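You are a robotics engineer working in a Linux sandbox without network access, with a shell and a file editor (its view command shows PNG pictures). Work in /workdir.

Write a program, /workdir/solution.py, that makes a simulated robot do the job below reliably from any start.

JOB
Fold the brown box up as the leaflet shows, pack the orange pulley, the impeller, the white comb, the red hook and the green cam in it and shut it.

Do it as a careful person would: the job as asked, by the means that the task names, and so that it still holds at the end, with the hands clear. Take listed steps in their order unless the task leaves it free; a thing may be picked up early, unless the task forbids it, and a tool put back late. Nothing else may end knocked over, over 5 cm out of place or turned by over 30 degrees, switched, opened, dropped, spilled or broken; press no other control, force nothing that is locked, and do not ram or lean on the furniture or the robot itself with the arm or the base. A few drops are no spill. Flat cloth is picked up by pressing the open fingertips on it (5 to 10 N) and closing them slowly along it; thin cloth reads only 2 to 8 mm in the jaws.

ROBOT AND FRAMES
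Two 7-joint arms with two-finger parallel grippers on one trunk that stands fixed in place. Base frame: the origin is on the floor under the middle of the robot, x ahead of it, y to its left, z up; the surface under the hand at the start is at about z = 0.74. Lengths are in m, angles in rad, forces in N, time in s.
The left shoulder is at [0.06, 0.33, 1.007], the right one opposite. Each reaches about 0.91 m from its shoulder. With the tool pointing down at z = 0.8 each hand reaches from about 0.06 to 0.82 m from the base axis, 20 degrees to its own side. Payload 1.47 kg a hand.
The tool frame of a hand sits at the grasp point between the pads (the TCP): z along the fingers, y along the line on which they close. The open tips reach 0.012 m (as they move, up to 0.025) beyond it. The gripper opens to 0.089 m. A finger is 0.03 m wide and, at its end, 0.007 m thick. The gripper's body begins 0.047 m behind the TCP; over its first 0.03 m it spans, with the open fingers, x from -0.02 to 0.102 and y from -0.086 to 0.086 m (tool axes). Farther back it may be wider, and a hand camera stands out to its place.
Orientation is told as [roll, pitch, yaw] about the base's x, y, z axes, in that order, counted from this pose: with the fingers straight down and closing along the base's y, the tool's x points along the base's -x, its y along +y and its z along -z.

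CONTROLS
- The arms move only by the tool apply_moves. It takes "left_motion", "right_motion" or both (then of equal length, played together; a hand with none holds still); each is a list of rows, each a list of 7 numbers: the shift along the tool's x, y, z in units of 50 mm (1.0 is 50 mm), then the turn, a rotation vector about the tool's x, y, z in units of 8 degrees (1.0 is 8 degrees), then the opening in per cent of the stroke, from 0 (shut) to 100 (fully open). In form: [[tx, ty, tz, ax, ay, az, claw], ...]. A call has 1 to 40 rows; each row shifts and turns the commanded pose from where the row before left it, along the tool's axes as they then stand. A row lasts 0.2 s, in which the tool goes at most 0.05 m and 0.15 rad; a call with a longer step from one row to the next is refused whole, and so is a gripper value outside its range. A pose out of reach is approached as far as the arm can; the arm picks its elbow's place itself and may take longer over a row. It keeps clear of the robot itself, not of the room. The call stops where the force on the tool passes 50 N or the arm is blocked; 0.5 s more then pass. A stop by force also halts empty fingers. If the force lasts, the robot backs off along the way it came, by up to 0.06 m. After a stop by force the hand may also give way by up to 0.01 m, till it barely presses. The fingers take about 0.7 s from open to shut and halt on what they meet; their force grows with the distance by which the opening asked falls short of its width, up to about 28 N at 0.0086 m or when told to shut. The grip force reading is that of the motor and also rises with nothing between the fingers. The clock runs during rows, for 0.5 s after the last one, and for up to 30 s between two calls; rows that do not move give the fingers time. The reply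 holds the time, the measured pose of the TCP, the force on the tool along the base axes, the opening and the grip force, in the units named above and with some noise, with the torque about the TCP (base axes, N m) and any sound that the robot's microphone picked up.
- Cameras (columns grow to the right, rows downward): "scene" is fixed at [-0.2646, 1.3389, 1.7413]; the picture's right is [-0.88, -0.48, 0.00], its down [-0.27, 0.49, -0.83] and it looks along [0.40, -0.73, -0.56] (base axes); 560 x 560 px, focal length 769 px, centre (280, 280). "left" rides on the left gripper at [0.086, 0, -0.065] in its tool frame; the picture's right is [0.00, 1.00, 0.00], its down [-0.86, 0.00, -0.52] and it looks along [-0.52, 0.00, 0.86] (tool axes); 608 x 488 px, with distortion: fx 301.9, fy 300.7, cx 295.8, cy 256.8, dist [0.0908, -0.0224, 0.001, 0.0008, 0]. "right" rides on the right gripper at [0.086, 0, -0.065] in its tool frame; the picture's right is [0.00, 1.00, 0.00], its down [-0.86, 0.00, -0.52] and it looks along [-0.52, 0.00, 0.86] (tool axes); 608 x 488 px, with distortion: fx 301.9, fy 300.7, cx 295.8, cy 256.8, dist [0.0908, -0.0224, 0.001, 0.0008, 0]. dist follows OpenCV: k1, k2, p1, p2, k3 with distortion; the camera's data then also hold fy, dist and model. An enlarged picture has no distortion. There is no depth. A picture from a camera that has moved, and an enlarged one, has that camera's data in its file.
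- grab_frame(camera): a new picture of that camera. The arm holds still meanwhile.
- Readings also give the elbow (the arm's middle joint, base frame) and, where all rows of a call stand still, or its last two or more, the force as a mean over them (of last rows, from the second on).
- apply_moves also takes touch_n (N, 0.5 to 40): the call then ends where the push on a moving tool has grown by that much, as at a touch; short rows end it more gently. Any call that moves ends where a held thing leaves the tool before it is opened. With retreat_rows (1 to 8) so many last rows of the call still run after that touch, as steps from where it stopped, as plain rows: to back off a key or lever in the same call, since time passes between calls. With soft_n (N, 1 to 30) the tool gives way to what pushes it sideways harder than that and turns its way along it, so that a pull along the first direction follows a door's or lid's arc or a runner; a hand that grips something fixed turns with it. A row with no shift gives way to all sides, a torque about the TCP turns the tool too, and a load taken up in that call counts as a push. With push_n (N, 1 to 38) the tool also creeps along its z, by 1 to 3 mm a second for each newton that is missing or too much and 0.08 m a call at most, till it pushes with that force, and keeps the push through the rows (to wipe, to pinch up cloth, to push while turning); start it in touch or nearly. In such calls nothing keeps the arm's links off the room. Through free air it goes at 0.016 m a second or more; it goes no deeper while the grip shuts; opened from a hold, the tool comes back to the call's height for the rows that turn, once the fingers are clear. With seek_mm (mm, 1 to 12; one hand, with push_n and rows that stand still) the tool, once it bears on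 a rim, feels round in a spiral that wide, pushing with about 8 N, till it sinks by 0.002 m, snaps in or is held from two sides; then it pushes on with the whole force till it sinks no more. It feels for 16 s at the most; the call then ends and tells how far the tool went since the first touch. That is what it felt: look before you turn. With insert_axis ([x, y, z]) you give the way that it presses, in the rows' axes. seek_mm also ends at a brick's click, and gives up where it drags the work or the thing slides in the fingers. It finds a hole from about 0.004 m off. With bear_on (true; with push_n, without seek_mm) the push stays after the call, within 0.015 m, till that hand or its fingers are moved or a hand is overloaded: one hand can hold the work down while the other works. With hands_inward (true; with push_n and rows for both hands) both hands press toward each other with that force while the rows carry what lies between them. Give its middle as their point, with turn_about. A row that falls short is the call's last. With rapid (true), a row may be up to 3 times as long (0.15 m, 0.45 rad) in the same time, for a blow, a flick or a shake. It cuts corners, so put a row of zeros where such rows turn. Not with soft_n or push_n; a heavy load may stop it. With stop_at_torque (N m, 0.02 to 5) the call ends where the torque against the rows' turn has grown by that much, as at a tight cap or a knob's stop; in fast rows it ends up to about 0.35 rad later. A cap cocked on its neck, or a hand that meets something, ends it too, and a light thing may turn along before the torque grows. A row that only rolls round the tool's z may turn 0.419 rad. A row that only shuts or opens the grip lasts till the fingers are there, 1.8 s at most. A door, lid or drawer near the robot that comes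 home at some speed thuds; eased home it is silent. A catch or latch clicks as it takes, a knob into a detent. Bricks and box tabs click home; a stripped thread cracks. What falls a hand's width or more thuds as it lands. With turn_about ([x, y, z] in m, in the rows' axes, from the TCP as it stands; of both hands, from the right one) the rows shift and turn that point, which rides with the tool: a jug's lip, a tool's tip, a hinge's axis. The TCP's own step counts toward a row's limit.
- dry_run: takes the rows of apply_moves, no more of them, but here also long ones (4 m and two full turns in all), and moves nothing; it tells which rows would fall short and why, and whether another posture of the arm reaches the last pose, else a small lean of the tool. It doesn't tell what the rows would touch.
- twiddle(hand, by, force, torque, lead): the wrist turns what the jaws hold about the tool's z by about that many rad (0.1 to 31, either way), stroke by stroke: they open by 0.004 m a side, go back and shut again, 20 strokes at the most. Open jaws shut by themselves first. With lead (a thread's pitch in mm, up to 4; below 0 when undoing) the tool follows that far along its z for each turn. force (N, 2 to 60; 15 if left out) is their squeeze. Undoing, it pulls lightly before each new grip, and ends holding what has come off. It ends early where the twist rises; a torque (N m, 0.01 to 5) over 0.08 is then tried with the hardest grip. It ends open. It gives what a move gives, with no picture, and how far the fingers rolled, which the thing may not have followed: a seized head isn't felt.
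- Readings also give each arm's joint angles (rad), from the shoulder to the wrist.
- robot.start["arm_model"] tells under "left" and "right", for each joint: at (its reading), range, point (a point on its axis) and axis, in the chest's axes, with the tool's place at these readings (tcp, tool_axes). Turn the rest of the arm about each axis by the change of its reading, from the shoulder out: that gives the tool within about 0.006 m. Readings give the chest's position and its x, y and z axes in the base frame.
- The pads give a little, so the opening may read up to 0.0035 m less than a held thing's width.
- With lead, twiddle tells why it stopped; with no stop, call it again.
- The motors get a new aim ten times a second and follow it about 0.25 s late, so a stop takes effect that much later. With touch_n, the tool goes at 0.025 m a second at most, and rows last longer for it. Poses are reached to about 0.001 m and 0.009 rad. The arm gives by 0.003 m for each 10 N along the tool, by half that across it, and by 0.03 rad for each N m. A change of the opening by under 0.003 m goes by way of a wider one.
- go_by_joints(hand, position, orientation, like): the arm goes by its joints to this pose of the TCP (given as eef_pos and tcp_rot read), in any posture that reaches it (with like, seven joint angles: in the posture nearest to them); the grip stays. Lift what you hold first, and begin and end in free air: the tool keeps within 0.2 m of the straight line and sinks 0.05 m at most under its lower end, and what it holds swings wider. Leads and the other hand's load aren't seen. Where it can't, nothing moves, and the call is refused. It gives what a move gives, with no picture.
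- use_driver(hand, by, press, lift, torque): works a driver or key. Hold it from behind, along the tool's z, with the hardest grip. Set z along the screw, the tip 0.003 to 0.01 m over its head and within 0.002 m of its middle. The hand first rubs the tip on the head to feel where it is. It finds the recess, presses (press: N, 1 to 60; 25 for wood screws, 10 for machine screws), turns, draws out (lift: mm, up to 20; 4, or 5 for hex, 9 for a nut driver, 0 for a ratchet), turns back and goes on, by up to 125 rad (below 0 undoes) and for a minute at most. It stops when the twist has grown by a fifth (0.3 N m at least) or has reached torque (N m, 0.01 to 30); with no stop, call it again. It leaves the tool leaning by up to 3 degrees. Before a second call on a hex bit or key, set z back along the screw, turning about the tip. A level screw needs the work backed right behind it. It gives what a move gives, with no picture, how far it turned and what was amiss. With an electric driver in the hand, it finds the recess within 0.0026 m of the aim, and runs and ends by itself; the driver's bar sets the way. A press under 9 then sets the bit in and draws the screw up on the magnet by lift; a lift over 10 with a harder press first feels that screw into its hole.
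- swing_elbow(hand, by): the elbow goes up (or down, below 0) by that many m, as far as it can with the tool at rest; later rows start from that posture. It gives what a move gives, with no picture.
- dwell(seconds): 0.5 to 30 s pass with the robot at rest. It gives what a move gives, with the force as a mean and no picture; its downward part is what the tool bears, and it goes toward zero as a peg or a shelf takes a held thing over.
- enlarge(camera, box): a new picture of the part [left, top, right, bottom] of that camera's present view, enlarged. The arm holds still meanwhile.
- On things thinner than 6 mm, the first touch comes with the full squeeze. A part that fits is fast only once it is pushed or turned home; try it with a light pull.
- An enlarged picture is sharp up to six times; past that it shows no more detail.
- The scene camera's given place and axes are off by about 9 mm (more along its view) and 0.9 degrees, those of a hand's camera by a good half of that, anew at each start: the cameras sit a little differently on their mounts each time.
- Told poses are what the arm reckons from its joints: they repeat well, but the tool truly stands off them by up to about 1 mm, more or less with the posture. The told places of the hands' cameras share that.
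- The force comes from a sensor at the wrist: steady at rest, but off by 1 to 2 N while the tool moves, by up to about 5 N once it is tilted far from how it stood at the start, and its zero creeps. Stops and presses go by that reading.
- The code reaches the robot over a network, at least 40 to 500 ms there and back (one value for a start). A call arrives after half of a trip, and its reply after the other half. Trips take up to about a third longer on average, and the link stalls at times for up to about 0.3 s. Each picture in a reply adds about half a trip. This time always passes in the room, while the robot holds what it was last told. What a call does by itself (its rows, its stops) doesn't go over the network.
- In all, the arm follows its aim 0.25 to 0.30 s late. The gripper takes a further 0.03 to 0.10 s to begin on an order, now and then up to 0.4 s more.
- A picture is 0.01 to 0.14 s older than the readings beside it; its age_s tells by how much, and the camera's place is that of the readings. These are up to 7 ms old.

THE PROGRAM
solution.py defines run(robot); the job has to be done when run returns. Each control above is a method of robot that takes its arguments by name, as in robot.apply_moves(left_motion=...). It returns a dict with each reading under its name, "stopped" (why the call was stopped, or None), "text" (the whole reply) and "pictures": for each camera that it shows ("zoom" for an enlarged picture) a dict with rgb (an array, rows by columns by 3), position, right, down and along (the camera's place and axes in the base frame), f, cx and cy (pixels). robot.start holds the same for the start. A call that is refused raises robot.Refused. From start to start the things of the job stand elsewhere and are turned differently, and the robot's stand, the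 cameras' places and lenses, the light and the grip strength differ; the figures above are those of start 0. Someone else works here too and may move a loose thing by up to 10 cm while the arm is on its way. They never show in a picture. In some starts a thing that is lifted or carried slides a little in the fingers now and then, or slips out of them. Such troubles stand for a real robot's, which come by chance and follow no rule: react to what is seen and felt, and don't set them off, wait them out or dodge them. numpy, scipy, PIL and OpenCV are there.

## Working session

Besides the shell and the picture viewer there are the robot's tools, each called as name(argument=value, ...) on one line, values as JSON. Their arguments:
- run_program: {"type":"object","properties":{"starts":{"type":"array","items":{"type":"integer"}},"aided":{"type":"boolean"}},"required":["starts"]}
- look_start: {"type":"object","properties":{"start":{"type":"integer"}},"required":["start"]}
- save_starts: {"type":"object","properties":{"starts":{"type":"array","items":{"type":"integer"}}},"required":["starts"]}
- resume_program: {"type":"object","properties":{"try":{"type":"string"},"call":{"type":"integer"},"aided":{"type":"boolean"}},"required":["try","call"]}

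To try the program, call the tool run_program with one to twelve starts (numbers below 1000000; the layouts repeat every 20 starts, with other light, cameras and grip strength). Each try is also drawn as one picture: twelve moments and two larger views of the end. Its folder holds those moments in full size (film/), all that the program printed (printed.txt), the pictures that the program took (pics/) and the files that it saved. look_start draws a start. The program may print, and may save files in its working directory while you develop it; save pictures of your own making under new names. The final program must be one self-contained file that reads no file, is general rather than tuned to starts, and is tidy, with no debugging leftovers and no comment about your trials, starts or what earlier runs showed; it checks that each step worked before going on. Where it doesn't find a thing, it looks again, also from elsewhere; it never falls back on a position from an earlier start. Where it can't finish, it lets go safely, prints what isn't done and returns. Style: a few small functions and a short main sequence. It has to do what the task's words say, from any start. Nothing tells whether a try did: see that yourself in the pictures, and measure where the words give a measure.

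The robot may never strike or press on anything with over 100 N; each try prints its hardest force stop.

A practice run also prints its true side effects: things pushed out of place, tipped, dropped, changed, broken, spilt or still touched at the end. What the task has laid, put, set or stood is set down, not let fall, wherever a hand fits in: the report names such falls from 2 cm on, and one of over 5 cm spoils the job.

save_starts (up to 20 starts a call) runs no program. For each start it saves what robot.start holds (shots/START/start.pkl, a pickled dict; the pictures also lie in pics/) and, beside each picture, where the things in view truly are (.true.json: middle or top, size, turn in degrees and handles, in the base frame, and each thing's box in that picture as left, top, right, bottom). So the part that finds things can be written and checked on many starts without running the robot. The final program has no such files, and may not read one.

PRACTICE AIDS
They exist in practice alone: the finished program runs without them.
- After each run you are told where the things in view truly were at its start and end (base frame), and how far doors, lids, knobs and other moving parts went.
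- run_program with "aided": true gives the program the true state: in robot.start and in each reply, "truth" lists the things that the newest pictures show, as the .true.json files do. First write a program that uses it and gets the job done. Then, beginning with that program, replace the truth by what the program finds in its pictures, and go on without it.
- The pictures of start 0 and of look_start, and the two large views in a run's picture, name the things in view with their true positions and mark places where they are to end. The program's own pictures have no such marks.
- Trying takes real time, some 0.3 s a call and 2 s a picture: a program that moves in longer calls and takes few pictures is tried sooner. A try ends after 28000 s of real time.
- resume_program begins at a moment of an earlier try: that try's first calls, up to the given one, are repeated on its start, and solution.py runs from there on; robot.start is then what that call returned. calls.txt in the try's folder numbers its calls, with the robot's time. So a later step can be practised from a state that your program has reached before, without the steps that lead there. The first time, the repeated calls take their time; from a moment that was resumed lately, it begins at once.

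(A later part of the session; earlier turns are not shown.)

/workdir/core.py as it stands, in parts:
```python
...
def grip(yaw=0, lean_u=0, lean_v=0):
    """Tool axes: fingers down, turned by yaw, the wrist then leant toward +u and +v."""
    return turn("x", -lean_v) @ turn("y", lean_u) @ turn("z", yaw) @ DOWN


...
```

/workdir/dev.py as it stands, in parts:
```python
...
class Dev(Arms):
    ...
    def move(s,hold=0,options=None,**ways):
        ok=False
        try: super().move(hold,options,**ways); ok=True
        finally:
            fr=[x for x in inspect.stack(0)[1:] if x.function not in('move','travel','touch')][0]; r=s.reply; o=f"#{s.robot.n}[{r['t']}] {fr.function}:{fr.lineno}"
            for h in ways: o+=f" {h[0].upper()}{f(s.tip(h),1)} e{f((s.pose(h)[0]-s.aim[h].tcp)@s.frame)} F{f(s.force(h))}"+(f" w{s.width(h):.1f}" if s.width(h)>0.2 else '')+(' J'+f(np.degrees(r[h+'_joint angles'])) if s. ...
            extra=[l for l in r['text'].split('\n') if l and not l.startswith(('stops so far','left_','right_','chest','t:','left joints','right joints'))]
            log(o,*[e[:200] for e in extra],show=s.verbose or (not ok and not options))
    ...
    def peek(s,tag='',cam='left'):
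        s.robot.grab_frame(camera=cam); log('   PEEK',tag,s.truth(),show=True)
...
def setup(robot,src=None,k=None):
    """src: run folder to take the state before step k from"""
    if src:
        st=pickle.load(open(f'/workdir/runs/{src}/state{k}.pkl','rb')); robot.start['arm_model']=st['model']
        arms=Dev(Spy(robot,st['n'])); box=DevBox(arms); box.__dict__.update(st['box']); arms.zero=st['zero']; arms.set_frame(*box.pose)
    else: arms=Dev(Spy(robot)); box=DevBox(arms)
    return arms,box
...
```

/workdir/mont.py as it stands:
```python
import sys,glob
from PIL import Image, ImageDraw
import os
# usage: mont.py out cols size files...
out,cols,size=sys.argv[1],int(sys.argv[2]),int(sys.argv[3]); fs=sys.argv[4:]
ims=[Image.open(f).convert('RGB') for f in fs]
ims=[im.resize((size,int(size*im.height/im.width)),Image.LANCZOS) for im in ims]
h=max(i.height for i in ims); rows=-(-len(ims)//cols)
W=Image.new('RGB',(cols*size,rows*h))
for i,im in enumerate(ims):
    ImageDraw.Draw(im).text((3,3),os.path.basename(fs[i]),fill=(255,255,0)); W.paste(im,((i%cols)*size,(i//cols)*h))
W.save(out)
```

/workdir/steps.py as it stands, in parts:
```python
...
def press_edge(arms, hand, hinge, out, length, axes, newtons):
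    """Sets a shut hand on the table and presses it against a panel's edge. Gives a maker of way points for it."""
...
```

run_program(starts=[0,4,6,9,16,19], aided=true)

```text
start 0: the program ran to its end; ended at 43 s after 20 calls; force stops 1, the hardest at 50 N; side effects: order box inner is still touched; order box back is still touched; picture: runs/062_start0/film.png
truly, at the start (base frame, m): brown box middle [0.451, 0.135, 0.741], turned 33.0 degrees; orange pulley middle [0.684, -0.104, 0.748], turned -110.0 degrees; brown box inside top [0.45, 0.136, 0.743], turned 33.0 degrees; impeller middle [0.348, -0.099, 0.748], turned -176.0 degrees; white comb middle [0.577, -0.171, 0.748], turned 38.0 degrees; red hook middle [0.481, -0.138, 0.748], turned -45.0 degrees; green cam middle [0.654, -0.028, 0.748], turned -107.0 degrees; yellow plug middle [0.534, -0.276, 0.745], turned -90.0 degrees; yellow plug middle [0.534, -0.324, 0.745], turned -90.0 degrees; brown box front wall middle [0.51, 0.045, 0.741], turned to -0.0 degrees (shut 90.0, open 0.0); brown box left side middle [0.356, 0.073, 0.741], turned to -0.0 degrees (shut 90.0, open 0.0); yellow lead middle [0.424, -0.3, 0.743]; brown box wall top middle [0.527, 0.02, 0.741], turned to -0.0 degrees (shut 90.0, open 0.0); brown box back wall middle [0.391, 0.225, 0.741], turned to -0.0 degrees (shut 90.0, open 0.0); brown box right side middle [0.545, 0.197, 0.741], turned to -0.0 degrees (shut 90.0, open 0.0); brown box left front ear middle [0.416, -0.017, 0.741], turned to -0.0 degrees (shut 90.0, open 0.0)
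truly, at the end (base frame, m): brown box middle [0.454, 0.141, 0.742], turned 29.0 degrees; orange pulley middle [0.684, -0.104, 0.748], turned -110.0 degrees; brown box inside top [0.453, 0.142, 0.743], turned 29.0 degrees; impeller middle [0.348, -0.099, 0.748], turned -176.0 degrees; red hook middle [0.481, -0.138, 0.748], turned -45.0 degrees; green cam middle [0.654, -0.028, 0.748], turned -107.0 degrees; brown box inner wall middle [0.535, -0.006, 0.741], turned to 0.1 degrees (shut 90.0, open 0.0); brown box back wall middle [0.401, 0.235, 0.741], turned to -0.0 degrees (shut 90.0, open 0.0); brown box wall top middle [0.521, 0.02, 0.742], turned to -0.1 degrees (shut 90.0, open 0.0); brown box front wall middle [0.506, 0.046, 0.742], turned to 0.0 degrees (shut 90.0, open 0.0); brown box lid middle [0.351, 0.325, 0.741], turned to 0.0 degrees (shut 90.0, open 0.0); brown box right back ear middle [0.501, 0.289, 0.742], turned to 0.1 degrees (shut 90.0, open 0.0); brown box left back ear middle [0.303, 0.18, 0.742], turned to 0.1 degrees (shut 90.0, open 0.0); brown box left front ear middle [0.407, -0.008, 0.742], turned to 0.0 degrees (shut 90.0, open 0.0); brown box right lid wing middle [0.439, 0.378, 0.742], turned to 0.1 degrees (shut 90.0, open 0.0); brown box right front ear middle [0.605, 0.101, 0.742], turned to 0.0 degrees (shut 90.0, open 0.0)
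truly, parts that move: brown box front wall turns from 90 (shut) to 0 (open) degrees: -0 at the start, -0 to -0 on the way, 0 at the end; brown box left side turns from 90 (shut) to 0 (open) degrees: -0 at the start, -0 to -0 on the way, 0 at the end; brown box wall top turns from 90 (shut) to 0 (open) degrees: -0 at the start, -0.1 to -0 on the way, -0.1 at the end; brown box back wall turns from 90 (shut) to 0 (open) degrees: -0 at the start, -0 to -0 on the way, -0 at the end; brown box right side turns from 90 (shut) to 0 (open) degrees: -0 at the start, -0 to -0 on the way, 0 at the end; brown box left front ear turns from 90 (shut) to 0 (open) degrees: -0 at the start, -0 to -0 on the way, 0 at the end; brown box inner wall turns from 90 (shut) to 0 (open) degrees: -0 at the start, -0 to 0.1 on the way, 0.1 at the end; brown box right front ear turns from 90 (shut) to 0 (open) degrees: -0 at the start, -0 to -0 on the way, 0 at the end
TABLE (291 509)
#20[43.3] place_blank:77 L(-62.6 62.1 4.6) e(0 0 0) F(-0 0 3) J(20 0 -7 158 47 17 -6) R(94.7 -177.8 4.5) e(0 0 0) F(-0 -0 -0) J(26 34 4 107 20 40 -11) stopped in row 4 (left hand): the force on the tool passed its limit at 50 N (the readings are from after the stop); the commanded pose is now the measured one
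SNAG 1 square the blank a move was cut short ['place_blank:77']
FAILED

start 4: the program ran to its end; ended at 403 s after 147 calls; force stops 0; side effects: none; picture: runs/062_start4/film.png
truly, at the start (base frame, m): brown box middle [0.388, 0.153, 0.741], turned -24.0 degrees; orange pulley middle [0.287, -0.236, 0.748], turned 78.0 degrees; brown box inside top [0.389, 0.155, 0.743], turned -24.0 degrees; impeller middle [0.541, -0.004, 0.748], turned -26.0 degrees; white comb middle [0.275, -0.16, 0.748], turned -78.0 degrees; red hook middle [0.582, 0.122, 0.748], turned 131.0 degrees; green cam middle [0.356, -0.126, 0.748], turned 105.0 degrees; brown box back wall middle [0.432, 0.252, 0.741], turned to -0.0 degrees (shut 90.0, open 0.0); brown box right side middle [0.491, 0.107, 0.741], turned to -0.0 degrees (shut 90.0, open 0.0); brown box right back ear middle [0.535, 0.206, 0.741], turned to 0.0 degrees (shut 90.0, open 0.0); brown box left side middle [0.285, 0.199, 0.741], turned to -0.0 degrees (shut 90.0, open 0.0); brown box front wall middle [0.344, 0.054, 0.741], turned to -0.0 degrees (shut 90.0, open 0.0); yellow plug middle [0.434, -0.276, 0.745], turned -90.0 degrees; brown box left back ear middle [0.328, 0.297, 0.741], turned to 0.0 degrees (shut 90.0, open 0.0); brown box right front ear middle [0.448, 0.009, 0.741], turned to -0.0 degrees (shut 90.0, open 0.0); brown box lid middle [0.474, 0.346, 0.741], turned to 0.0 degrees (shut 90.0, open 0.0)
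truly, at the end (base frame, m): brown box middle [0.382, 0.179, 0.741], turned -2.0 degrees; orange pulley middle [0.287, -0.236, 0.748], turned 78.0 degrees; brown box inside top [0.382, 0.18, 0.743], turned -2.0 degrees; impeller middle [0.541, -0.004, 0.748], turned -26.0 degrees; white comb middle [0.275, -0.16, 0.748], turned -78.0 degrees; red hook middle [0.582, 0.122, 0.748], turned 131.0 degrees; green cam middle [0.356, -0.126, 0.748], turned 105.0 degrees; brown box inner wall middle [0.375, 0.011, 0.742], turned to -0.6 degrees (shut 90.0, open 0.0); brown box wall top middle [0.376, 0.04, 0.742], turned to -0.8 degrees (shut 90.0, open 0.0); brown box left front ear middle [0.317, 0.101, 0.772], turned to 86.6 degrees (shut 90.0, open 0.0); brown box right front ear middle [0.439, 0.095, 0.771], turned to 84.7 degrees (shut 90.0, open 0.0); brown box front wall middle [0.378, 0.07, 0.742], turned to 0.7 degrees (shut 90.0, open 0.0); brown box left back ear middle [0.324, 0.261, 0.772], turned to 86.3 degrees (shut 90.0, open 0.0); brown box left side middle [0.292, 0.182, 0.768], turned to 81.7 degrees (shut 90.0, open 0.0); brown box right back ear middle [0.445, 0.256, 0.771], turned to 85.7 degrees (shut 90.0, open 0.0); brown box right side middle [0.471, 0.175, 0.768], turned to 84.3 degrees (shut 90.0, open 0.0)
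truly, parts that move: brown box back wall turns from 90 (shut) to 0 (open) degrees: -0 at the start, -1 to 0.3 on the way, 0.2 at the end; brown box right side turns from 90 (shut) to 0 (open) degrees: -0 at the start, -0 to 145.6 on the way, 84.3 at the end; brown box right back ear turns from 90 (shut) to 0 (open) degrees: 0 at the start, -25.5 to 152.7 on the way, 85.7 at the end; brown box left side turns from 90 (shut) to 0 (open) degrees: -0 at the start, -0 to 144.8 on the way, 81.7 at the end; brown box front wall turns from 90 (shut) to 0 (open) degrees: -0 at the start, -0 to 0.8 on the way, 0.7 at the end; brown box left back ear turns from 90 (shut) to 0 (open) degrees: 0 at the start, -23.4 to 153.8 on the way, 86.3 at the end; brown box right front ear turns from 90 (shut) to 0 (open) degrees: -0 at the start, -25.5 to 151.1 on the way, 84.7 at the end; brown box lid turns from 90 (shut) to 0 (open) degrees: 0 at the start, -0.3 to 0.1 on the way, -0.3 at the end
TABLE (194 509)
SNAG 6 fold and lock the front wall the box isn't seen as it should be []
FAILED

start 6: the program ran to its end; ended at 757 s after 331 calls; force stops 0; side effects: order impeller is still touched; picture: runs/062_start6/film.png
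truly, at the start (base frame, m): brown box middle [0.407, 0.04, 0.741], turned -26.0 degrees; orange pulley middle [0.479, -0.297, 0.748], turned 14.0 degrees; brown box inside top [0.407, 0.042, 0.743], turned -26.0 degrees; impeller middle [0.311, -0.192, 0.748], turned -62.0 degrees; white comb middle [0.61, -0.05, 0.748], turned 143.0 degrees; red hook middle [0.624, -0.285, 0.748], turned 103.0 degrees; green cam middle [0.591, -0.126, 0.748], turned 2.0 degrees; brown box back wall middle [0.454, 0.137, 0.741], turned to -0.0 degrees (shut 90.0, open 0.0); brown box right back ear middle [0.555, 0.088, 0.741], turned to 0.0 degrees (shut 90.0, open 0.0); brown box right side middle [0.508, -0.009, 0.741], turned to -0.0 degrees (shut 90.0, open 0.0); brown box lid middle [0.499, 0.23, 0.741], turned to 0.0 degrees (shut 90.0, open 0.0); brown box right lid wing middle [0.592, 0.188, 0.741], turned to 0.0 degrees (shut 90.0, open 0.0); brown box left back ear middle [0.352, 0.186, 0.741], turned to 0.0 degrees (shut 90.0, open 0.0); brown box left side middle [0.305, 0.089, 0.741], turned to -0.0 degrees (shut 90.0, open 0.0); brown box left lid wing middle [0.408, 0.278, 0.741], turned to 0.0 degrees (shut 90.0, open 0.0); brown box front wall middle [0.359, -0.057, 0.741], turned to -0.0 degrees (shut 90.0, open 0.0)
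truly, at the end (base frame, m): brown box middle [0.408, 0.043, 0.741], turned 0.0 degrees; orange pulley middle [0.458, 0.017, 0.751], turned 36.0 degrees; brown box inside top [0.408, 0.045, 0.743], turned 0.0 degrees; impeller middle [0.292, -0.246, 0.749], turned -61.0 degrees; white comb middle [0.363, 0.077, 0.751], turned 180.0 degrees; red hook middle [0.358, 0.022, 0.751], turned 95.0 degrees; green cam middle [0.45, 0.072, 0.751], turned 1.0 degrees; brown box lid flap middle [0.409, 0.284, 0.889], turned to 61.6 degrees (shut 90.0, open 0.0); brown box lid middle [0.409, 0.227, 0.821], turned to -0.1 degrees (shut 90.0, open 0.0); brown box left lid wing middle [0.329, 0.218, 0.839], turned to 95.5 degrees (shut 90.0, open 0.0); brown box front wall middle [0.408, -0.039, 0.768], turned to 89.5 degrees (shut 90.0, open 0.0); brown box right lid wing middle [0.489, 0.217, 0.839], turned to 95.6 degrees (shut 90.0, open 0.0); brown box wall top middle [0.408, -0.035, 0.795], turned to 82.5 degrees (shut 90.0, open 0.0); brown box inner wall middle [0.408, -0.032, 0.769], turned to 96.7 degrees (shut 90.0, open 0.0); yellow lead middle [0.374, -0.4, 0.743]; brown box left side middle [0.321, 0.044, 0.768], turned to 88.8 degrees (shut 90.0, open 0.0)
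truly, parts that move: brown box back wall turns from 90 (shut) to 0 (open) degrees: -0 at the start, -1.1 to 90.7 on the way, 37.7 at the end; brown box right back ear turns from 90 (shut) to 0 (open) degrees: 0 at the start, -26.2 to 153.6 on the way, 85.3 at the end; brown box right side turns from 90 (shut) to 0 (open) degrees: -0 at the start, -0 to 145.8 on the way, 88.8 at the end; brown box lid turns from 90 (shut) to 0 (open) degrees: 0 at the start, -0.4 to 0.7 on the way, -0.1 at the end; brown box right lid wing turns from 90 (shut) to 0 (open) degrees: 0 at the start, 0 to 164.3 on the way, 95.6 at the end; brown box left back ear turns from 90 (shut) to 0 (open) degrees: 0 at the start, -27.9 to 154.2 on the way, 85.7 at the end; brown box left side turns from 90 (shut) to 0 (open) degrees: -0 at the start, -0 to 146.6 on the way, 88.8 at the end; brown box left lid wing turns from 90 (shut) to 0 (open) degrees: 0 at the start, 0 to 164.5 on the way, 95.5 at the end
TABLE (241 408)
SNAG 13 pack the parts the fingers don't get round the impeller []
FAILED

start 9: the program ran to its end; ended at 804 s after 361 calls; force stops 1, the hardest at 50 N; side effects: order box front is still touched; order box back is still touched; order box lid is still touched; picture: runs/062_start9/film.png
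truly, at the start (base frame, m): brown box middle [0.364, 0.045, 0.741], turned -5.0 degrees; orange pulley middle [0.537, -0.132, 0.748], turned 78.0 degrees; brown box inside top [0.364, 0.047, 0.743], turned -5.0 degrees; impeller middle [0.509, -0.207, 0.748], turned 32.0 degrees; white comb middle [0.393, -0.231, 0.748], turned -35.0 degrees; red hook middle [0.565, -0.004, 0.748], turned -126.0 degrees; green cam middle [0.554, 0.135, 0.748], turned -127.0 degrees; box leaflet middle [0.781, 0.197, 0.873], turned -89.0 degrees; yellow plug middle [0.484, -0.276, 0.745], turned -90.0 degrees; yellow plug middle [0.484, -0.324, 0.745], turned -90.0 degrees; brown box right lid wing middle [0.486, 0.25, 0.741], turned to 0.0 degrees (shut 90.0, open 0.0); yellow lead middle [0.374, -0.3, 0.743]; red plug middle [0.484, -0.391, 0.745], turned -90.0 degrees; brown box right back ear middle [0.486, 0.142, 0.741], turned to 0.0 degrees (shut 90.0, open 0.0); red plug middle [0.484, -0.439, 0.745], turned -90.0 degrees; red lead middle [0.375, -0.415, 0.743]
truly, at the end (base frame, m): brown box middle [0.407, 0.051, 0.741], turned 0.0 degrees; orange pulley middle [0.457, 0.03, 0.751], turned 67.0 degrees; brown box inside top [0.407, 0.053, 0.743], turned 0.0 degrees; impeller middle [0.407, 0.037, 0.751], turned 12.0 degrees; white comb middle [0.363, 0.09, 0.751], turned 0.0 degrees; red hook middle [0.358, 0.034, 0.751], turned -90.0 degrees; green cam middle [0.444, 0.085, 0.751], turned -172.0 degrees; brown box wall top middle [0.407, -0.027, 0.795], turned to 82.8 degrees (shut 90.0, open 0.0); brown box lid middle [0.407, 0.057, 0.791], turned to 93.7 degrees (shut 90.0, open 0.0); brown box front wall middle [0.407, -0.031, 0.768], turned to 89.5 degrees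 (shut 90.0, open 0.0); brown box back wall middle [0.406, 0.133, 0.768], turned to 88.7 degrees (shut 90.0, open 0.0); brown box inner wall middle [0.407, -0.023, 0.769], turned to 96.3 degrees (shut 90.0, open 0.0); brown box lid flap middle [0.407, -0.019, 0.766], turned to 86.2 degrees (shut 90.0, open 0.0); brown box left back ear middle [0.349, 0.129, 0.768], turned to 89.5 degrees (shut 90.0, open 0.0); brown box right back ear middle [0.463, 0.13, 0.768], turned to 89.5 degrees (shut 90.0, open 0.0); brown box left lid wing middle [0.327, 0.054, 0.771], turned to 95.2 degrees (shut 90.0, open 0.0)
truly, parts that move: brown box right lid wing turns from 90 (shut) to 0 (open) degrees: 0 at the start, 0 to 164.4 on the way, 95.7 at the end; brown box right back ear turns from 90 (shut) to 0 (open) degrees: 0 at the start, -27.5 to 152.9 on the way, 89.5 at the end; brown box inner wall turns from 90 (shut) to 0 (open) degrees: -0 at the start, -0 to 108.5 on the way, 96.3 at the end; brown box wall top turns from 90 (shut) to 0 (open) degrees: -0 at the start, -0.1 to 97.6 on the way, 82.8 at the end; brown box right front ear turns from 90 (shut) to 0 (open) degrees: -0 at the start, -27.5 to 153 on the way, 89.6 at the end; brown box front wall turns from 90 (shut) to 0 (open) degrees: -0 at the start, -0 to 91 on the way, 89.5 at the end; brown box back wall turns from 90 (shut) to 0 (open) degrees: -0 at the start, -0.9 to 91.2 on the way, 88.7 at the end; brown box lid turns from 90 (shut) to 0 (open) degrees: 0 at the start, -0.3 to 93.7 on the way, 93.7 at the end
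TABLE (242 511)
#361[803.5] shut_lid:377 L(1.5 50.1 49.7) e(0 0 0) F(-1 0 4) w70.0 J(30 7 4 138 -6 38 40) stopped in row 3 (right hand): the force on the tool passed its limit at 50 N (the readings are from after the stop); the commanded pose is now the measured one
SNAG 14 shut the lid a move was cut short ['shut_lid:377']
FAILED

start 16: the program ran to its end; ended at 379 s after 134 calls; force stops 0; side effects: none; picture: runs/062_start16/film.png
truly, at the start (base frame, m): brown box middle [0.469, 0.123, 0.741], turned 17.0 degrees; orange pulley middle [0.507, -0.147, 0.748], turned -121.0 degrees; brown box inside top [0.468, 0.124, 0.743], turned 17.0 degrees; impeller middle [0.589, -0.108, 0.748], turned -148.0 degrees; white comb middle [0.763, -0.142, 0.748], turned -146.0 degrees; red hook middle [0.693, -0.047, 0.748], turned 158.0 degrees; green cam middle [0.727, 0.042, 0.748], turned 86.0 degrees; yellow plug middle [0.584, -0.274, 0.745], turned -90.0 degrees; red plug middle [0.584, -0.341, 0.745], turned -90.0 degrees; yellow plug middle [0.584, -0.226, 0.745], turned -90.0 degrees; red plug middle [0.584, -0.389, 0.745], turned -90.0 degrees; yellow lead middle [0.474, -0.25, 0.743]; red lead middle [0.475, -0.365, 0.743]; brown box back wall middle [0.437, 0.226, 0.741], turned to -0.0 degrees (shut 90.0, open 0.0); brown box left back ear middle [0.329, 0.192, 0.741], turned to 0.0 degrees (shut 90.0, open 0.0); brown box lid middle [0.406, 0.324, 0.741], turned to -0.0 degrees (shut 90.0, open 0.0)
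truly, at the end (base frame, m): brown box middle [0.499, 0.172, 0.741], turned 1.0 degrees; orange pulley middle [0.507, -0.147, 0.748], turned -121.0 degrees; brown box inside top [0.499, 0.174, 0.743], turned 1.0 degrees; impeller middle [0.589, -0.108, 0.748], turned -148.0 degrees; white comb middle [0.763, -0.142, 0.748], turned -146.0 degrees; red hook middle [0.693, -0.047, 0.748], turned 158.0 degrees; green cam middle [0.727, 0.042, 0.748], turned 86.0 degrees; brown box inner wall middle [0.501, 0.006, 0.756], turned to -1.3 degrees (shut 90.0, open 0.0); brown box wall top middle [0.501, 0.035, 0.75], turned to 3.8 degrees (shut 90.0, open 0.0); brown box right front ear middle [0.56, 0.092, 0.771], turned to 84.2 degrees (shut 90.0, open 0.0); brown box left front ear middle [0.439, 0.091, 0.772], turned to 85.2 degrees (shut 90.0, open 0.0); brown box front wall middle [0.501, 0.064, 0.745], turned to 8.4 degrees (shut 90.0, open 0.0); brown box left back ear middle [0.438, 0.252, 0.772], turned to 86.5 degrees (shut 90.0, open 0.0); brown box left side middle [0.41, 0.171, 0.768], turned to 82.7 degrees (shut 90.0, open 0.0); brown box right back ear middle [0.559, 0.254, 0.771], turned to 85.0 degrees (shut 90.0, open 0.0); brown box right side middle [0.588, 0.173, 0.768], turned to 84.5 degrees (shut 90.0, open 0.0)
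truly, parts that move: brown box back wall turns from 90 (shut) to 0 (open) degrees: -0 at the start, -1.1 to 0.2 on the way, 0.1 at the end; brown box left back ear turns from 90 (shut) to 0 (open) degrees: 0 at the start, -27.9 to 154.1 on the way, 86.5 at the end; brown box lid turns from 90 (shut) to 0 (open) degrees: -0 at the start, -0.2 to 0.1 on the way, -0.2 at the end; brown box left front ear turns from 90 (shut) to 0 (open) degrees: -0 at the start, -27.9 to 152 on the way, 85.2 at the end; brown box left lid wing turns from 90 (shut) to 0 (open) degrees: 0 at the start, 0 to 0.1 on the way, 0.1 at the end; brown box inner wall turns from 90 (shut) to 0 (open) degrees: -0 at the start, -1.4 to 0.2 on the way, -1.3 at the end; brown box left side turns from 90 (shut) to 0 (open) degrees: -0 at the start, -0 to 146.8 on the way, 82.7 at the end; brown box right back ear turns from 90 (shut) to 0 (open) degrees: 0 at the start, -27.9 to 151.5 on the way, 85 at the end
TABLE (341 559)
SNAG 6 fold and lock the front wall the box isn't seen as it should be []
FAILED

start 19: the program ran to its end; ended at 667 s after 265 calls; force stops 0; side effects: none; picture: runs/062_start19/film.png
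truly, at the start (base frame, m): brown box middle [0.44, 0.177, 0.741], turned 5.0 degrees; orange pulley middle [0.309, -0.096, 0.748], turned -147.0 degrees; brown box inside top [0.44, 0.178, 0.743], turned 5.0 degrees; impeller middle [0.587, -0.146, 0.748], turned -70.0 degrees; white comb middle [0.474, -0.047, 0.748], turned 5.0 degrees; red hook middle [0.395, -0.082, 0.748], turned 52.0 degrees; green cam middle [0.461, -0.102, 0.748], turned -176.0 degrees; red plug middle [0.483, -0.341, 0.745], turned -90.0 degrees; yellow plug middle [0.483, -0.274, 0.745], turned -90.0 degrees; red plug middle [0.483, -0.389, 0.745], turned -90.0 degrees; yellow plug middle [0.483, -0.226, 0.745], turned -90.0 degrees; brown box front wall middle [0.449, 0.069, 0.741], turned to -0.0 degrees (shut 90.0, open 0.0); brown box left side middle [0.327, 0.167, 0.741], turned to -0.0 degrees (shut 90.0, open 0.0); brown box wall top middle [0.452, 0.039, 0.741], turned to -0.0 degrees (shut 90.0, open 0.0); brown box right side middle [0.552, 0.187, 0.741], turned to -0.0 degrees (shut 90.0, open 0.0); brown box back wall middle [0.43, 0.285, 0.741], turned to -0.0 degrees (shut 90.0, open 0.0)
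truly, at the end (base frame, m): brown box middle [0.411, 0.073, 0.741], turned 1.0 degrees; brown box inside top [0.41, 0.074, 0.743], turned 1.0 degrees; impeller middle [0.587, -0.146, 0.748], turned -70.0 degrees; white comb middle [0.474, -0.047, 0.748], turned 5.0 degrees; red hook middle [0.357, 0.055, 0.751], turned 96.0 degrees; green cam middle [0.461, -0.102, 0.748], turned -176.0 degrees; brown box front wall middle [0.411, -0.009, 0.768], turned to 89.5 degrees (shut 90.0, open 0.0); brown box wall top middle [0.411, -0.006, 0.795], turned to 82.1 degrees (shut 90.0, open 0.0); brown box inner wall middle [0.411, -0.002, 0.769], turned to 97.0 degrees (shut 90.0, open 0.0); brown box lid flap middle [0.408, 0.314, 0.888], turned to 63.9 degrees (shut 90.0, open 0.0); brown box right side middle [0.498, 0.073, 0.768], turned to 88.8 degrees (shut 90.0, open 0.0); brown box lid middle [0.409, 0.257, 0.82], turned to -0.3 degrees (shut 90.0, open 0.0); yellow plug middle [0.483, -0.226, 0.745], turned -90.0 degrees; brown box right lid wing middle [0.489, 0.248, 0.838], turned to 95.3 degrees (shut 90.0, open 0.0); brown box left lid wing middle [0.329, 0.247, 0.838], turned to 96.3 degrees (shut 90.0, open 0.0); brown box left side middle [0.323, 0.072, 0.768], turned to 88.8 degrees (shut 90.0, open 0.0)
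truly, parts that move: brown box front wall turns from 90 (shut) to 0 (open) degrees: -0 at the start, -0 to 91.3 on the way, 89.5 at the end; brown box left side turns from 90 (shut) to 0 (open) degrees: -0 at the start, -0 to 145.4 on the way, 88.8 at the end; brown box wall top turns from 90 (shut) to 0 (open) degrees: -0 at the start, -0.1 to 97.2 on the way, 82.1 at the end; brown box right side turns from 90 (shut) to 0 (open) degrees: -0 at the start, -0 to 146.1 on the way, 88.8 at the end; brown box back wall turns from 90 (shut) to 0 (open) degrees: -0 at the start, -1.1 to 91 on the way, 38 at the end; brown box left front ear turns from 90 (shut) to 0 (open) degrees: -0 at the start, -25.2 to 155 on the way, 89.7 at the end; brown box right front ear turns from 90 (shut) to 0 (open) degrees: -0 at the start, -27.1 to 151.6 on the way, 89.7 at the end; brown box inner wall turns from 90 (shut) to 0 (open) degrees: -0 at the start, -0 to 109.2 on the way, 97 at the end
TABLE (242 559)
SNAG 13 pack the parts the fingers don't get round the white comb []
FAILED
```

```bash
cd /workdir; cat > lg.sh <<'E'
#!/bin/bash
# lg.sh run from-pattern [n]
sed -n "/$2/,\$p" runs/$1/log.txt | grep -v "fly [LR]\|park:" | sed 's/J([^)]*)//g' | cut -c1-${4:-190} | head -${3:-30}
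E
chmod +x lg.sh; for r in 062_start4 062_start16 062_start19; do echo == $r; ./lg.sh $r "STEP 6" 14; done; echo; tail -12 runs/062_start19/log.txt | cut -c1-220; tail -12 runs/062_start6/log.txt | cut -c1-220
```

```text
== 062_start4
STEP 6 #110 t315 fold and lock the front wall
#114[325.3] hold_down:86 L(0.4 45.2 11.3) e(0 0 -1) F(-0 -1 -0) w50.0 
#115[327.5] hold_down:89 L(0.4 45.1 4.8) e(4 -1 9) F(-3 -1 21) w52.4 
#116[328.8] bear:170 L(-0.3 45.4 4.6) e(6 -0 11) F(-2 1 24) w53.6 
#117[330.9] press_edge:108 R(-1.1 -213.7 6.5) e(-1 -0 0) F(-1 1 0) 
#118[333.8] press_edge:110 R(-0.5 -207.5 0.2) e(1 -7 -1) F(1 -12 3) 
#120[346.0] raise_front:177 R(-0.5 -91.7 97.9) e(-0 0 0) F(-0 -1 -0) 
#121[348.5] raise_front:178 R(-0.0 -211.6 85.4) e(0 -0 0) F(0 -0 -0) 
#122[352.3] roll_front:188 R(-0.7 -186.7 58.2) e(-1 0 1) F(3 -2 0) w49.7 
#123[356.8] roll_front:190 R(-0.2 -89.1 79.0) e(-0 -0 -1) F(-0 0 -1) w49.7 
#124[359.2] roll_front:194 R(0.3 -76.0 66.4) e(0 -0 -0) F(-0 -0 -0) w50.8 
#125[360.7] roll_front:194 R(0.7 -71.0 54.3) e(1 0 0) F(-1 0 -0) w43.9 
#126[362.1] roll_front:194 R(-0.1 -71.5 46.0) e(-0 0 -0) F(-1 0 -0) w36.4 
#127[363.6] roll_front:194 R(0.2 -72.6 39.8) e(0 0 -0) F(-0 1 -1) w31.7 
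== 062_start16
STEP 6 #97 t291 fold and lock the front wall
#101[301.2] hold_down:86 L(-0.1 44.4 12.5) e(-0 -1 0) F(0 -0 0) w50.6 
#102[304.0] hold_down:89 L(0.6 45.3 5.2) e(5 -1 12) F(-3 -1 20) w51.5 
#103[305.4] bear:170 L(-0.2 45.4 4.9) e(7 0 14) F(-2 0 25) w52.8 
#104[307.5] press_edge:108 R(-1.0 -214.1 6.5) e(-1 -1 0) F(0 0 -0) 
#105[310.5] press_edge:110 R(0.4 -206.5 -0.1) e(3 -8 -1) F(1 -10 3) 
#107[322.5] raise_front:177 R(0.1 -92.1 97.0) e(1 -1 -0) F(-0 -0 -0) 
#108[325.1] raise_front:178 R(0.2 -212.2 85.1) e(0 -1 0) F(-0 0 0) 
#109[329.0] roll_front:188 R(0.4 -187.4 57.6) e(0 -0 0) F(0 -1 2) w49.6 
#110[333.6] roll_front:190 R(-0.1 -89.1 79.1) e(-0 -0 -0) F(0 0 -0) w49.6 
#111[336.0] roll_front:194 R(0.1 -76.7 66.4) e(0 -1 -0) F(0 0 -0) w50.9 
#112[337.4] roll_front:194 R(0.1 -71.5 54.1) e(0 -0 0) F(-0 0 -0) w43.5 
#113[338.8] roll_front:194 R(0.2 -72.2 45.7) e(0 -0 -0) F(0 0 -0) w36.5 
#114[340.2] roll_front:194 R(-0.0 -73.1 40.0) e(-0 0 0) F(0 0 -0) w32.3 
== 062_start19
STEP 6 #110 t303 fold and lock the front wall
#114[313.7] hold_down:86 L(0.1 46.0 11.4) e(0 1 -1) F(-0 -0 -0) w49.6 
#115[315.9] hold_down:89 L(1.2 45.3 4.8) e(5 -0 9) F(-2 -0 22) w52.0 
#116[317.8] press_edge:108 R(-0.4 -214.5 6.0) e(-0 -1 -0) F(0 -0 -0) 
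#117[320.6] press_edge:110 R(-0.3 -207.0 0.6) e(1 -7 -0) F(1 -11 2) 
#119[332.6] raise_front:177 R(-2.0 -92.2 98.5) e(-2 -0 1) F(0 -1 1) 
#120[335.0] raise_front:178 R(-0.9 -211.9 85.2) e(-1 -0 0) F(-0 0 -0) 
#121[338.8] roll_front:188 R(-1.0 -186.8 58.4) e(-1 0 1) F(-1 0 0) w49.6 
#122[343.1] roll_front:190 R(-0.1 -89.6 79.0) e(0 -1 -0) F(0 -1 0) w49.6 
#123[345.4] roll_front:194 R(0.5 -76.5 67.6) e(1 -0 1) F(1 -2 3) w51.7 
#124[346.8] roll_front:194 R(0.6 -70.6 57.1) e(1 1 3) F(0 -0 5) w45.2 
#125[348.2] roll_front:194 R(1.1 -69.7 52.0) e(1 2 6) F(1 1 8) w37.2 
#126[349.6] roll_front:194 R(0.9 -72.0 43.7) e(1 1 4) F(0 1 7) w32.8 
#128[353.1] roll_front:194 R(1.3 -70.4 37.1) e(1 2 3) F(0 0 7) w28.4 

#255[652.9] look:17 L(0.2 73.8 208.3) e(0 -1 -0) F(0 -0 0) J(12 -20 6 138 23 58 -84)
   FIT #256 0.98 [409.   71.5   0.1]  | true (1 -0 1) 0 0 bw38 lbe85 llw96 ls89 lf64 rbe85 rlw95 wt82
#257[655.0] park:6 L(0.3 74.3 208.2) e(0 -0 -1) F(1 -0 0) J(12 -20 6 138 23 58 -84) R(0.1 -179.8 220.5) e(-0 0 -0) F(1 -0 0) J(47 -11 -14 126 -3 65 -145)
#258[657.2] fly L(0 250 219) e(0 -0 -1) J(1 -24 0 138 0 67 -88)
#259[658.2] fly R(0 -200 221) e(0 0 1) J(46 -14 -15 128 -4 65 -147)
#260[659.8] pick:314 R(-0.1 -199.5 231.6) e(-0 1 -1) F(1 0 0) w88.1 J(46 -14 -14 128 -4 65 -147)
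#261[661.6] fly R(66 -119 122) e(1 -0 -0) J(8 14 27 117 -9 51 -145)
   PARTS #262 combm5(1 -0 0) camm2(2 -3 14)
#263[663.5] fly R(66 -117 122) e(0 1 -0) J(8 14 27 118 -8 50 -145)
#264[664.8] pick:323 R(65.1 -119.6 42.0) e(-0 -1 -0) F(1 0 0) w39.9 J(10 21 25 120 -14 41 -141)
#265[667.2] pick:324 R(65.4 -119.7 11.7) e(0 0 0) F(1 -0 0) w39.9 J(11 25 24 121 -17 37 -139) stopped in row 8 (right hand): the force on the tool changed by as much as was asked; the commanded pose now lies on the row's
SNAG 13 pack the parts the fingers don't get round the white comb []
#321[745.4] look:17 L(0.8 74.9 208.8) e(1 1 -0) F(-0 0 -0) J(16 -18 6 137 23 56 -80)
   FIT #322 0.99 [407.2  41.6  -0.2]  | true (1 1 1) 0 0 bw38 lbe86 llw96 lf62 rbe85 rlw96 rs89 wt82
#323[747.2] park:6 L(1.2 74.6 208.8) e(1 1 -0) F(0 0 -0) J(16 -18 6 137 23 56 -80) R(0.6 -180.1 220.4) e(1 1 0) F(-0 -0 0) J(47 -16 -17 130 -5 65 -146)
#324[748.5] fly L(0 251 221) e(0 1 1) J(6 -24 -0 137 0 67 -84)
#325[749.4] fly R(-0 -200 220) e(-0 -0 0) J(46 -18 -18 131 -6 66 -149)
#326[751.0] pick:314 R(0.0 -200.2 232.3) e(0 0 0) F(-1 -0 0) w88.6 J(46 -17 -18 131 -6 66 -149)
#327[752.4] fly R(-94 -234 123) e(0 -0 0) J(51 -32 -23 160 -16 50 -149)
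   PARTS #328 impellerm0(-2 0 -42)
#329[754.0] fly R(-97 -234 123) e(0 -0 0) J(51 -32 -23 161 -16 51 -148)
#330[755.1] pick:323 R(-99.1 -234.2 42.0) e(-1 -0 -1) F(-1 -1 0) w65.1 J(53 -18 -27 165 -16 33 -150)
#331[757.2] pick:324 R(-97.8 -233.5 16.8) e(0 0 0) F(-1 -0 1) w65.1 J(54 -11 -29 166 -13 25 -152) stopped in row 8 (right hand): the force on the tool changed by as much as was asked; the commanded pose now lies on the r
SNAG 13 pack the parts the fingers don't get round the impeller []
```

```bash
cd /workdir
sed -n '/STEP 14/,$p' runs/062_start9/log.txt | cut -c1-260; grep -h "FIT" runs/062_start9/log.txt | cut -c1-150; python3 mont.py pics/a.png 3 600 $(ls runs/062_start9/film/* | tail -1) $(ls runs/062_start4/pics/*left.png | tail -3 | head -1) $(ls runs/062_start16/pics/*left.png | tail -3 | head -1)
```

```text
STEP 14 #349 t769 shut the lid
#350[770.7] park:6 L(-0.3 74.4 209.5) e(-0 0 1) F(0 1 -0) J(16 -19 5 138 22 57 -81) R(-0.2 -180.1 220.3) e(0 0 0) F(1 -0 1) J(47 -14 -15 129 -4 65 -146)
#351[773.1] fly L(-0 311 220) e(-0 0 -0) J(-6 -25 1 138 0 67 -6)
#352[779.2] fly R(-0 -140 220) e(-0 -0 0) J(32 -10 3 125 1 65 125)
#353[782.3] shut_lid:370 L(-0.1 321.1 66.3) e(-0 -1 -0) F(0 1 -1) w60.0 J(-19 35 -23 120 53 99 -76) R(-0.3 -113.0 33.3) e(-0 1 -0) F(1 0 1) J(36 8 -3 143 56 26 73)
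#354[786.4] shut_lid:371 L(1.3 71.9 74.8) e(1 1 1) F(1 6 0) w60.4 J(3 19 -8 143 81 77 -72) R(0.7 -98.3 33.3) e(1 -2 -0) F(1 -5 1) J(36 9 -2 142 56 25 74)
#355[788.3] shut_lid:372 L(0.7 54.8 60.4) e(1 0 1) F(-0 5 0) w61.2 J(21 0 3 148 56 32 -25)
#356[792.9] shut_lid:373 R(-0.3 -87.0 59.8) e(-0 0 -0) F(1 -2 1) J(45 10 -5 131 1 40 130)
#357[794.6] shut_lid:374 L(2.7 49.1 58.4) e(3 -2 5) F(-0 1 7) w62.0 J(24 1 5 146 29 28 4)
#359[798.5] shut_lid:375 R(4.0 -99.8 49.1) e(4 -3 9) F(-1 -10 18) J(35 6 -0 142 43 25 87)
#360[802.4] shut_lid:376 L(0.7 51.1 47.3) e(1 1 4) F(-4 3 11) w63.2 J(30 7 4 138 -6 37 40)
#361[803.5] shut_lid:377 L(1.5 50.1 49.7) e(0 0 0) F(-1 0 4) w70.0 J(30 7 4 138 -6 38 40) stopped in row 3 (right hand): the force on the tool passed its limit at 50 N (the readings are from after the stop); the commanded pose is now the measured one
SNAG 14 shut the lid a move was cut short ['shut_lid:377']
   FIT #12 0.99 [364.5  45.8  -5.2]  | true (-0 -1 1) -5 0 
   FIT #26 0.99 [403.1 163.9  -0.1]  | true (-0 -2 2) 0 0 
   FIT #40 0.99 [404.9 177.6   0.1]  | true (0 -2 2) 0 0 
   FIT #57 0.95 [404.5 178.3   0.2] side-84 ear---13 ear-+-11 | true (-1 -1 1) 0 0 lbe-11 lfe-11 ls84
   FIT #75 0.98 [404.  178.5   0.1] side+86 ear+--12 ear++-11 | true (-0 -3 1) 0 0 lbe-11 lfe-11 ls84 rbe-11 rfe-11 rs84
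   FIT #93 0.98 [403.6 177.2   0.2] side-84 ear-+87 side+84 ear++89 | true (0 -1 2) 0 0 lbe84 lfe-11 ls84 rbe86 rfe-11 rs83
   FIT #111 0.94 [404.3 177.1   0.2] side-83 ear--96 side+86 ear+-91 | true (-0 -1 2) 0 0 lbe84 lfe87 ls82 rbe86 rfe86 rs84
   FIT #146 1.00 [404.2 177.8  -0.1] front90 inner100 | true (-0 -2 1) 0 0 fw90 iw98 lbe84 lfe90 ls89 rbe86 rs89 wt82
   FIT #156 1.00 [404.   54.   -0.2]  | true (0 -2 2) 0 0 fw90 iw97 lbe84 lfe90 ls89 rbe86 rs89 wt82
   FIT #173 1.00 [403.8  53.9  -0.2] base38 back38 | true (0 14 50) 0 37 fw90 iw97 lbe84 lfe90 ls89 rfe90 rs89 wt82
   FIT #190 0.98 [404.3  54.2   0. ] wing-96 | true (1 14 50) 0 37 fw90 iw97 lfe90 llw96 ls89 rfe90 rs89 wt82
   FIT #207 0.98 [404.6  54.2   0.1] wing+97 | true (0 14 50) 0 37 fw90 iw97 lfe90 llw96 ls89 rfe90 rlw96 rs89 wt82
   FIT #224 0.98 [405.   52.6   0.2] flap57 | true (0 15 50) 0 37 fw90 iw97 lfe90 llw96 ls89 lf61 rfe90 rs89 wt82
   FIT #233 0.99 [404.4  53.    0.1] base1 back39 | true (1 -2 1) 0 0 bw38 fw90 lbe85 llw96 lf61 rbe85 rlw96 wt82
   FIT #238 1.00 [404.6  52.8   0.1]  | true (0 -2 1) 0 0 bw38 lbe85 llw96 ls89 lf61 rbe85 rlw96 wt82
   FIT #259 1.00 [404.7  52.7   0.1]  | true (0 -2 1) 0 0 bw38 lbe85 llw96 ls89 lf61 rbe85 rlw96 wt82
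   FIT #280 1.00 [404.5  52.8   0.1]  | true (0 -2 1) 0 0 bw38 lbe85 llw96 ls89 lf61 rbe85 rlw96 wt82
   FIT #301 1.00 [404.5  52.4  -0. ]  | true (1 -1 1) 0 0 bw38 lbe85 llw96 ls89 lf61 rbe85 rlw96 wt82
   FIT #328 1.00 [404.6  52.6  -0. ]  | true (0 -2 1) 0 0 bw38 lbe85 llw96 ls89 lf60 rbe85 rlw96 wt82
   FIT #349 0.99 [404.7  52.5  -0. ]  | true (0 -2 1) 0 0 bw38 lbe85 llw96 ls89 lf60 rbe85 rlw96 wt82
```

View /workdir/pics/a.png

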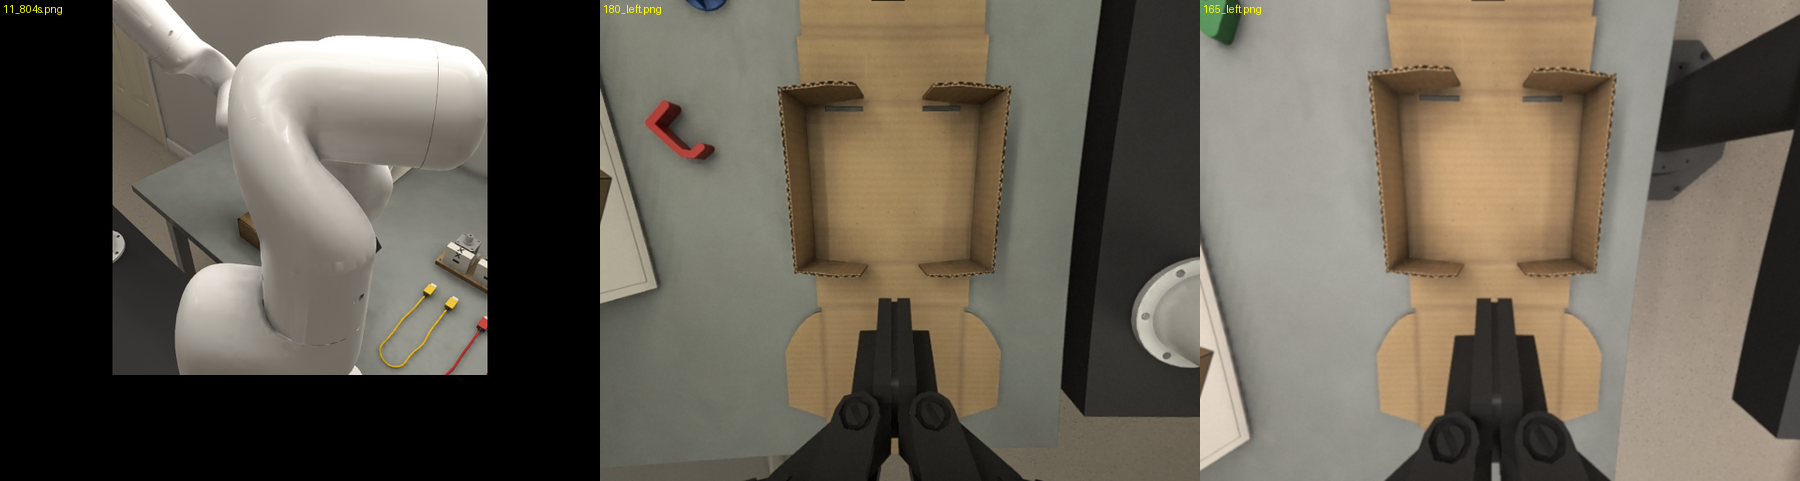

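```bash
cd /workdir && cat > solution.py <<'E'
import sys; sys.path.insert(0,'/workdir')
from dev import *
def run(robot):
    arms,box=setup(robot,'062_start4',6); arms.joints=False
    # state: left holds down, right hovers beside edge (call 117)
    arms.verbose=True
    arms.aim['left']=arms.aim['left']._replace(width=50)
    for trial in range(2):
        at = press_edge(arms, "right", -81.5 * V, -V, 110, grip(90), 11)
        for z in (1,2,3,5,8,12):
            arms.move(right=[at(np.sqrt(109.8**2-z*z),z,4,11)]); arms.peek(z,'right')
        arms.move(right=[at(125,12),at(125,60)])
E
```

```text
(no output)
```

resume_program(try="062_start4", call=116, aided=true)

```text
start 4: the program ran to its end; ended at 361 s after 31 calls; force stops 0; side effects: order box is still touched; picture: runs/063_start4/film.png
truly, at the start (base frame, m): brown box middle [0.388, 0.153, 0.741], turned -24.0 degrees; orange pulley middle [0.287, -0.236, 0.748], turned 78.0 degrees; brown box inside top [0.389, 0.155, 0.743], turned -24.0 degrees; impeller middle [0.541, -0.004, 0.748], turned -26.0 degrees; white comb middle [0.275, -0.16, 0.748], turned -78.0 degrees; red hook middle [0.582, 0.122, 0.748], turned 131.0 degrees; green cam middle [0.356, -0.126, 0.748], turned 105.0 degrees; brown box back wall middle [0.432, 0.252, 0.741], turned to -0.0 degrees (shut 90.0, open 0.0); brown box right side middle [0.491, 0.107, 0.741], turned to -0.0 degrees (shut 90.0, open 0.0); brown box right back ear middle [0.535, 0.206, 0.741], turned to 0.0 degrees (shut 90.0, open 0.0); brown box left side middle [0.285, 0.199, 0.741], turned to -0.0 degrees (shut 90.0, open 0.0); brown box front wall middle [0.344, 0.054, 0.741], turned to -0.0 degrees (shut 90.0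, open 0.0); yellow plug middle [0.434, -0.276, 0.745], turned -90.0 degrees; brown box left back ear middle [0.328, 0.297, 0.741], turned to 0.0 degrees (shut 90.0, open 0.0); brown box right front ear middle [0.448, 0.009, 0.741], turned to -0.0 degrees (shut 90.0, open 0.0); brown box lid middle [0.474, 0.346, 0.741], turned to 0.0 degrees (shut 90.0, open 0.0)
truly, at the end (base frame, m): brown box middle [0.382, 0.18, 0.741], turned -3.0 degrees; brown box inside top [0.382, 0.182, 0.743], turned -3.0 degrees; impeller middle [0.541, -0.004, 0.748], turned -26.0 degrees; white comb middle [0.275, -0.16, 0.748], turned -78.0 degrees; red hook middle [0.582, 0.122, 0.748], turned 131.0 degrees; green cam middle [0.356, -0.126, 0.748], turned 105.0 degrees; brown box back wall middle [0.386, 0.288, 0.742], turned to 0.3 degrees (shut 90.0, open 0.0); brown box left back ear middle [0.324, 0.263, 0.772], turned to 86.3 degrees (shut 90.0, open 0.0); brown box right back ear middle [0.445, 0.257, 0.771], turned to 85.7 degrees (shut 90.0, open 0.0); brown box inner wall middle [0.374, 0.012, 0.743], turned to 1.0 degrees (shut 90.0, open 0.0); brown box left side middle [0.291, 0.184, 0.768], turned to 81.8 degrees (shut 90.0, open 0.0); brown box right side middle [0.471, 0.176, 0.768], turned to 84.3 degrees (shut 90.0, open 0.0); brown box wall top middle [0.375, 0.042, 0.742], turned to 0.9 degrees (shut 90.0, open 0.0); brown box front wall middle [0.377, 0.072, 0.742], turned to 0.2 degrees (shut 90.0, open 0.0); brown box left front ear middle [0.317, 0.103, 0.772], turned to 86.6 degrees (shut 90.0, open 0.0); brown box right front ear middle [0.438, 0.096, 0.771], turned to 84.8 degrees (shut 90.0, open 0.0)
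truly, parts that move: brown box back wall turns from 90 (shut) to 0 (open) degrees: -0 at the start, -1 to 0.3 on the way, 0.3 at the end; brown box right side turns from 90 (shut) to 0 (open) degrees: -0 at the start, -0 to 145.6 on the way, 84.3 at the end; brown box right back ear turns from 90 (shut) to 0 (open) degrees: 0 at the start, -25.5 to 152.7 on the way, 85.7 at the end; brown box left side turns from 90 (shut) to 0 (open) degrees: -0 at the start, -0 to 144.8 on the way, 81.8 at the end; brown box front wall turns from 90 (shut) to 0 (open) degrees: -0 at the start, -0 to 4.3 on the way, 0.2 at the end; brown box left back ear turns from 90 (shut) to 0 (open) degrees: 0 at the start, -23.4 to 153.8 on the way, 86.3 at the end; brown box right front ear turns from 90 (shut) to 0 (open) degrees: -0 at the start, -25.5 to 151.1 on the way, 84.8 at the end; brown box lid turns from 90 (shut) to 0 (open) degrees: 0 at the start, -0.2 to 0.1 on the way, -0.1 at the end
#111[330.9] press_edge:108 R(-0.6 -213.3 7.0) e(-0 0 1) F(-1 1 0)
#112[333.8] press_edge:110 R(-0.2 -207.6 0.2) e(1 -7 -1) F(1 -13 6)
#113[335.1] bear:170 R(-0.2 -207.5 0.2) e(-0 -6 -2) F(-1 -11 2)
#114[336.2] run:11 R(-0.6 -207.2 0.3) e(1 -6 -3) F(2 -10 0)
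   PEEK 1 (1 1 1) -2 0 lbe86 ls82 rbe86 rfe85 rs84
#116[337.7] run:11 R(-1.1 -206.9 0.5) e(0 -6 -3) F(1 -11 0)
   PEEK 2 (1 1 1) -2 0 lbe86 ls82 rbe86 rfe85 rs84
#118[339.3] run:11 R(-1.2 -206.6 1.1) e(0 -5 -4) F(1 -10 -0)
   PEEK 3 (1 1 1) -2 0 lbe86 ls82 rbe86 rfe85 rs84
#120[340.9] run:11 R(-1.2 -206.7 3.1) e(0 -6 -4) F(0 -10 -0)
   PEEK 5 (1 1 1) -2 0 lbe86 ls82 rbe86 rfe85 rs84
#122[342.5] run:11 R(-1.2 -206.4 6.6) e(0 -5 -3) F(1 -10 -0)
   PEEK 8 (1 1 1) -2 0 fw2 lbe86 ls82 rbe86 rfe85 rs84
#124[344.1] run:11 R(-1.2 -206.0 10.7) e(0 -5 -3) F(1 -10 0)
   PEEK 12 (1 1 1) -2 0 fw3 iw2 lbe86 ls82 rbe86 rfe85 rs84 wt2
#126[346.0] run:12 R(0.1 -221.8 59.1) e(0 1 -1) F(0 -1 0)
#127[347.5] press_edge:108 R(-0.4 -212.6 5.7) e(-0 1 -0) F(0 -1 0)
#128[350.4] press_edge:110 R(0.3 -206.5 -0.0) e(1 -6 -1) F(2 -10 2)
#129[351.4] run:11 R(0.1 -206.4 -0.0) e(1 -6 -3) F(2 -9 0)
   PEEK 1 (1 2 1) -2 0 lbe86 ls82 rbe86 rfe85 rs84
#131[353.0] run:11 R(-0.3 -206.3 1.1) e(1 -6 -3) F(2 -9 -0)
   PEEK 2 (1 2 1) -3 0 lbe86 ls82 rbe86 rfe85 rs84
#133[354.5] run:11 R(-0.4 -206.0 2.3) e(1 -6 -3) F(1 -8 -0)
   PEEK 3 (1 2 1) -3 0 lbe86 ls82 rbe86 rfe85 rs84
#135[356.1] run:11 R(-0.6 -205.9 4.3) e(1 -6 -3) F(1 -8 -0)
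   PEEK 5 (1 2 1) -3 0 fw2 lbe86 ls82 rbe86 rfe85 rs84
#137[357.7] run:11 R(-0.6 -205.9 7.6) e(1 -6 -2) F(1 -8 -0)
   PEEK 8 (1 2 1) -3 0 fw3 iw2 lbe86 ls82 rbe86 rfe85 rs84 wt2
#139[359.3] run:11 R(-0.7 -205.0 12.0) e(1 -5 -2) F(1 -7 0)
   PEEK 12 (1 2 1) -3 0 fw4 iw3 lbe86 ls82 rbe86 rfe85 rs84 wt4
#141[361.2] run:12 R(-0.6 -222.0 59.2) e(-0 -1 -1) F(0 1 -0)
```

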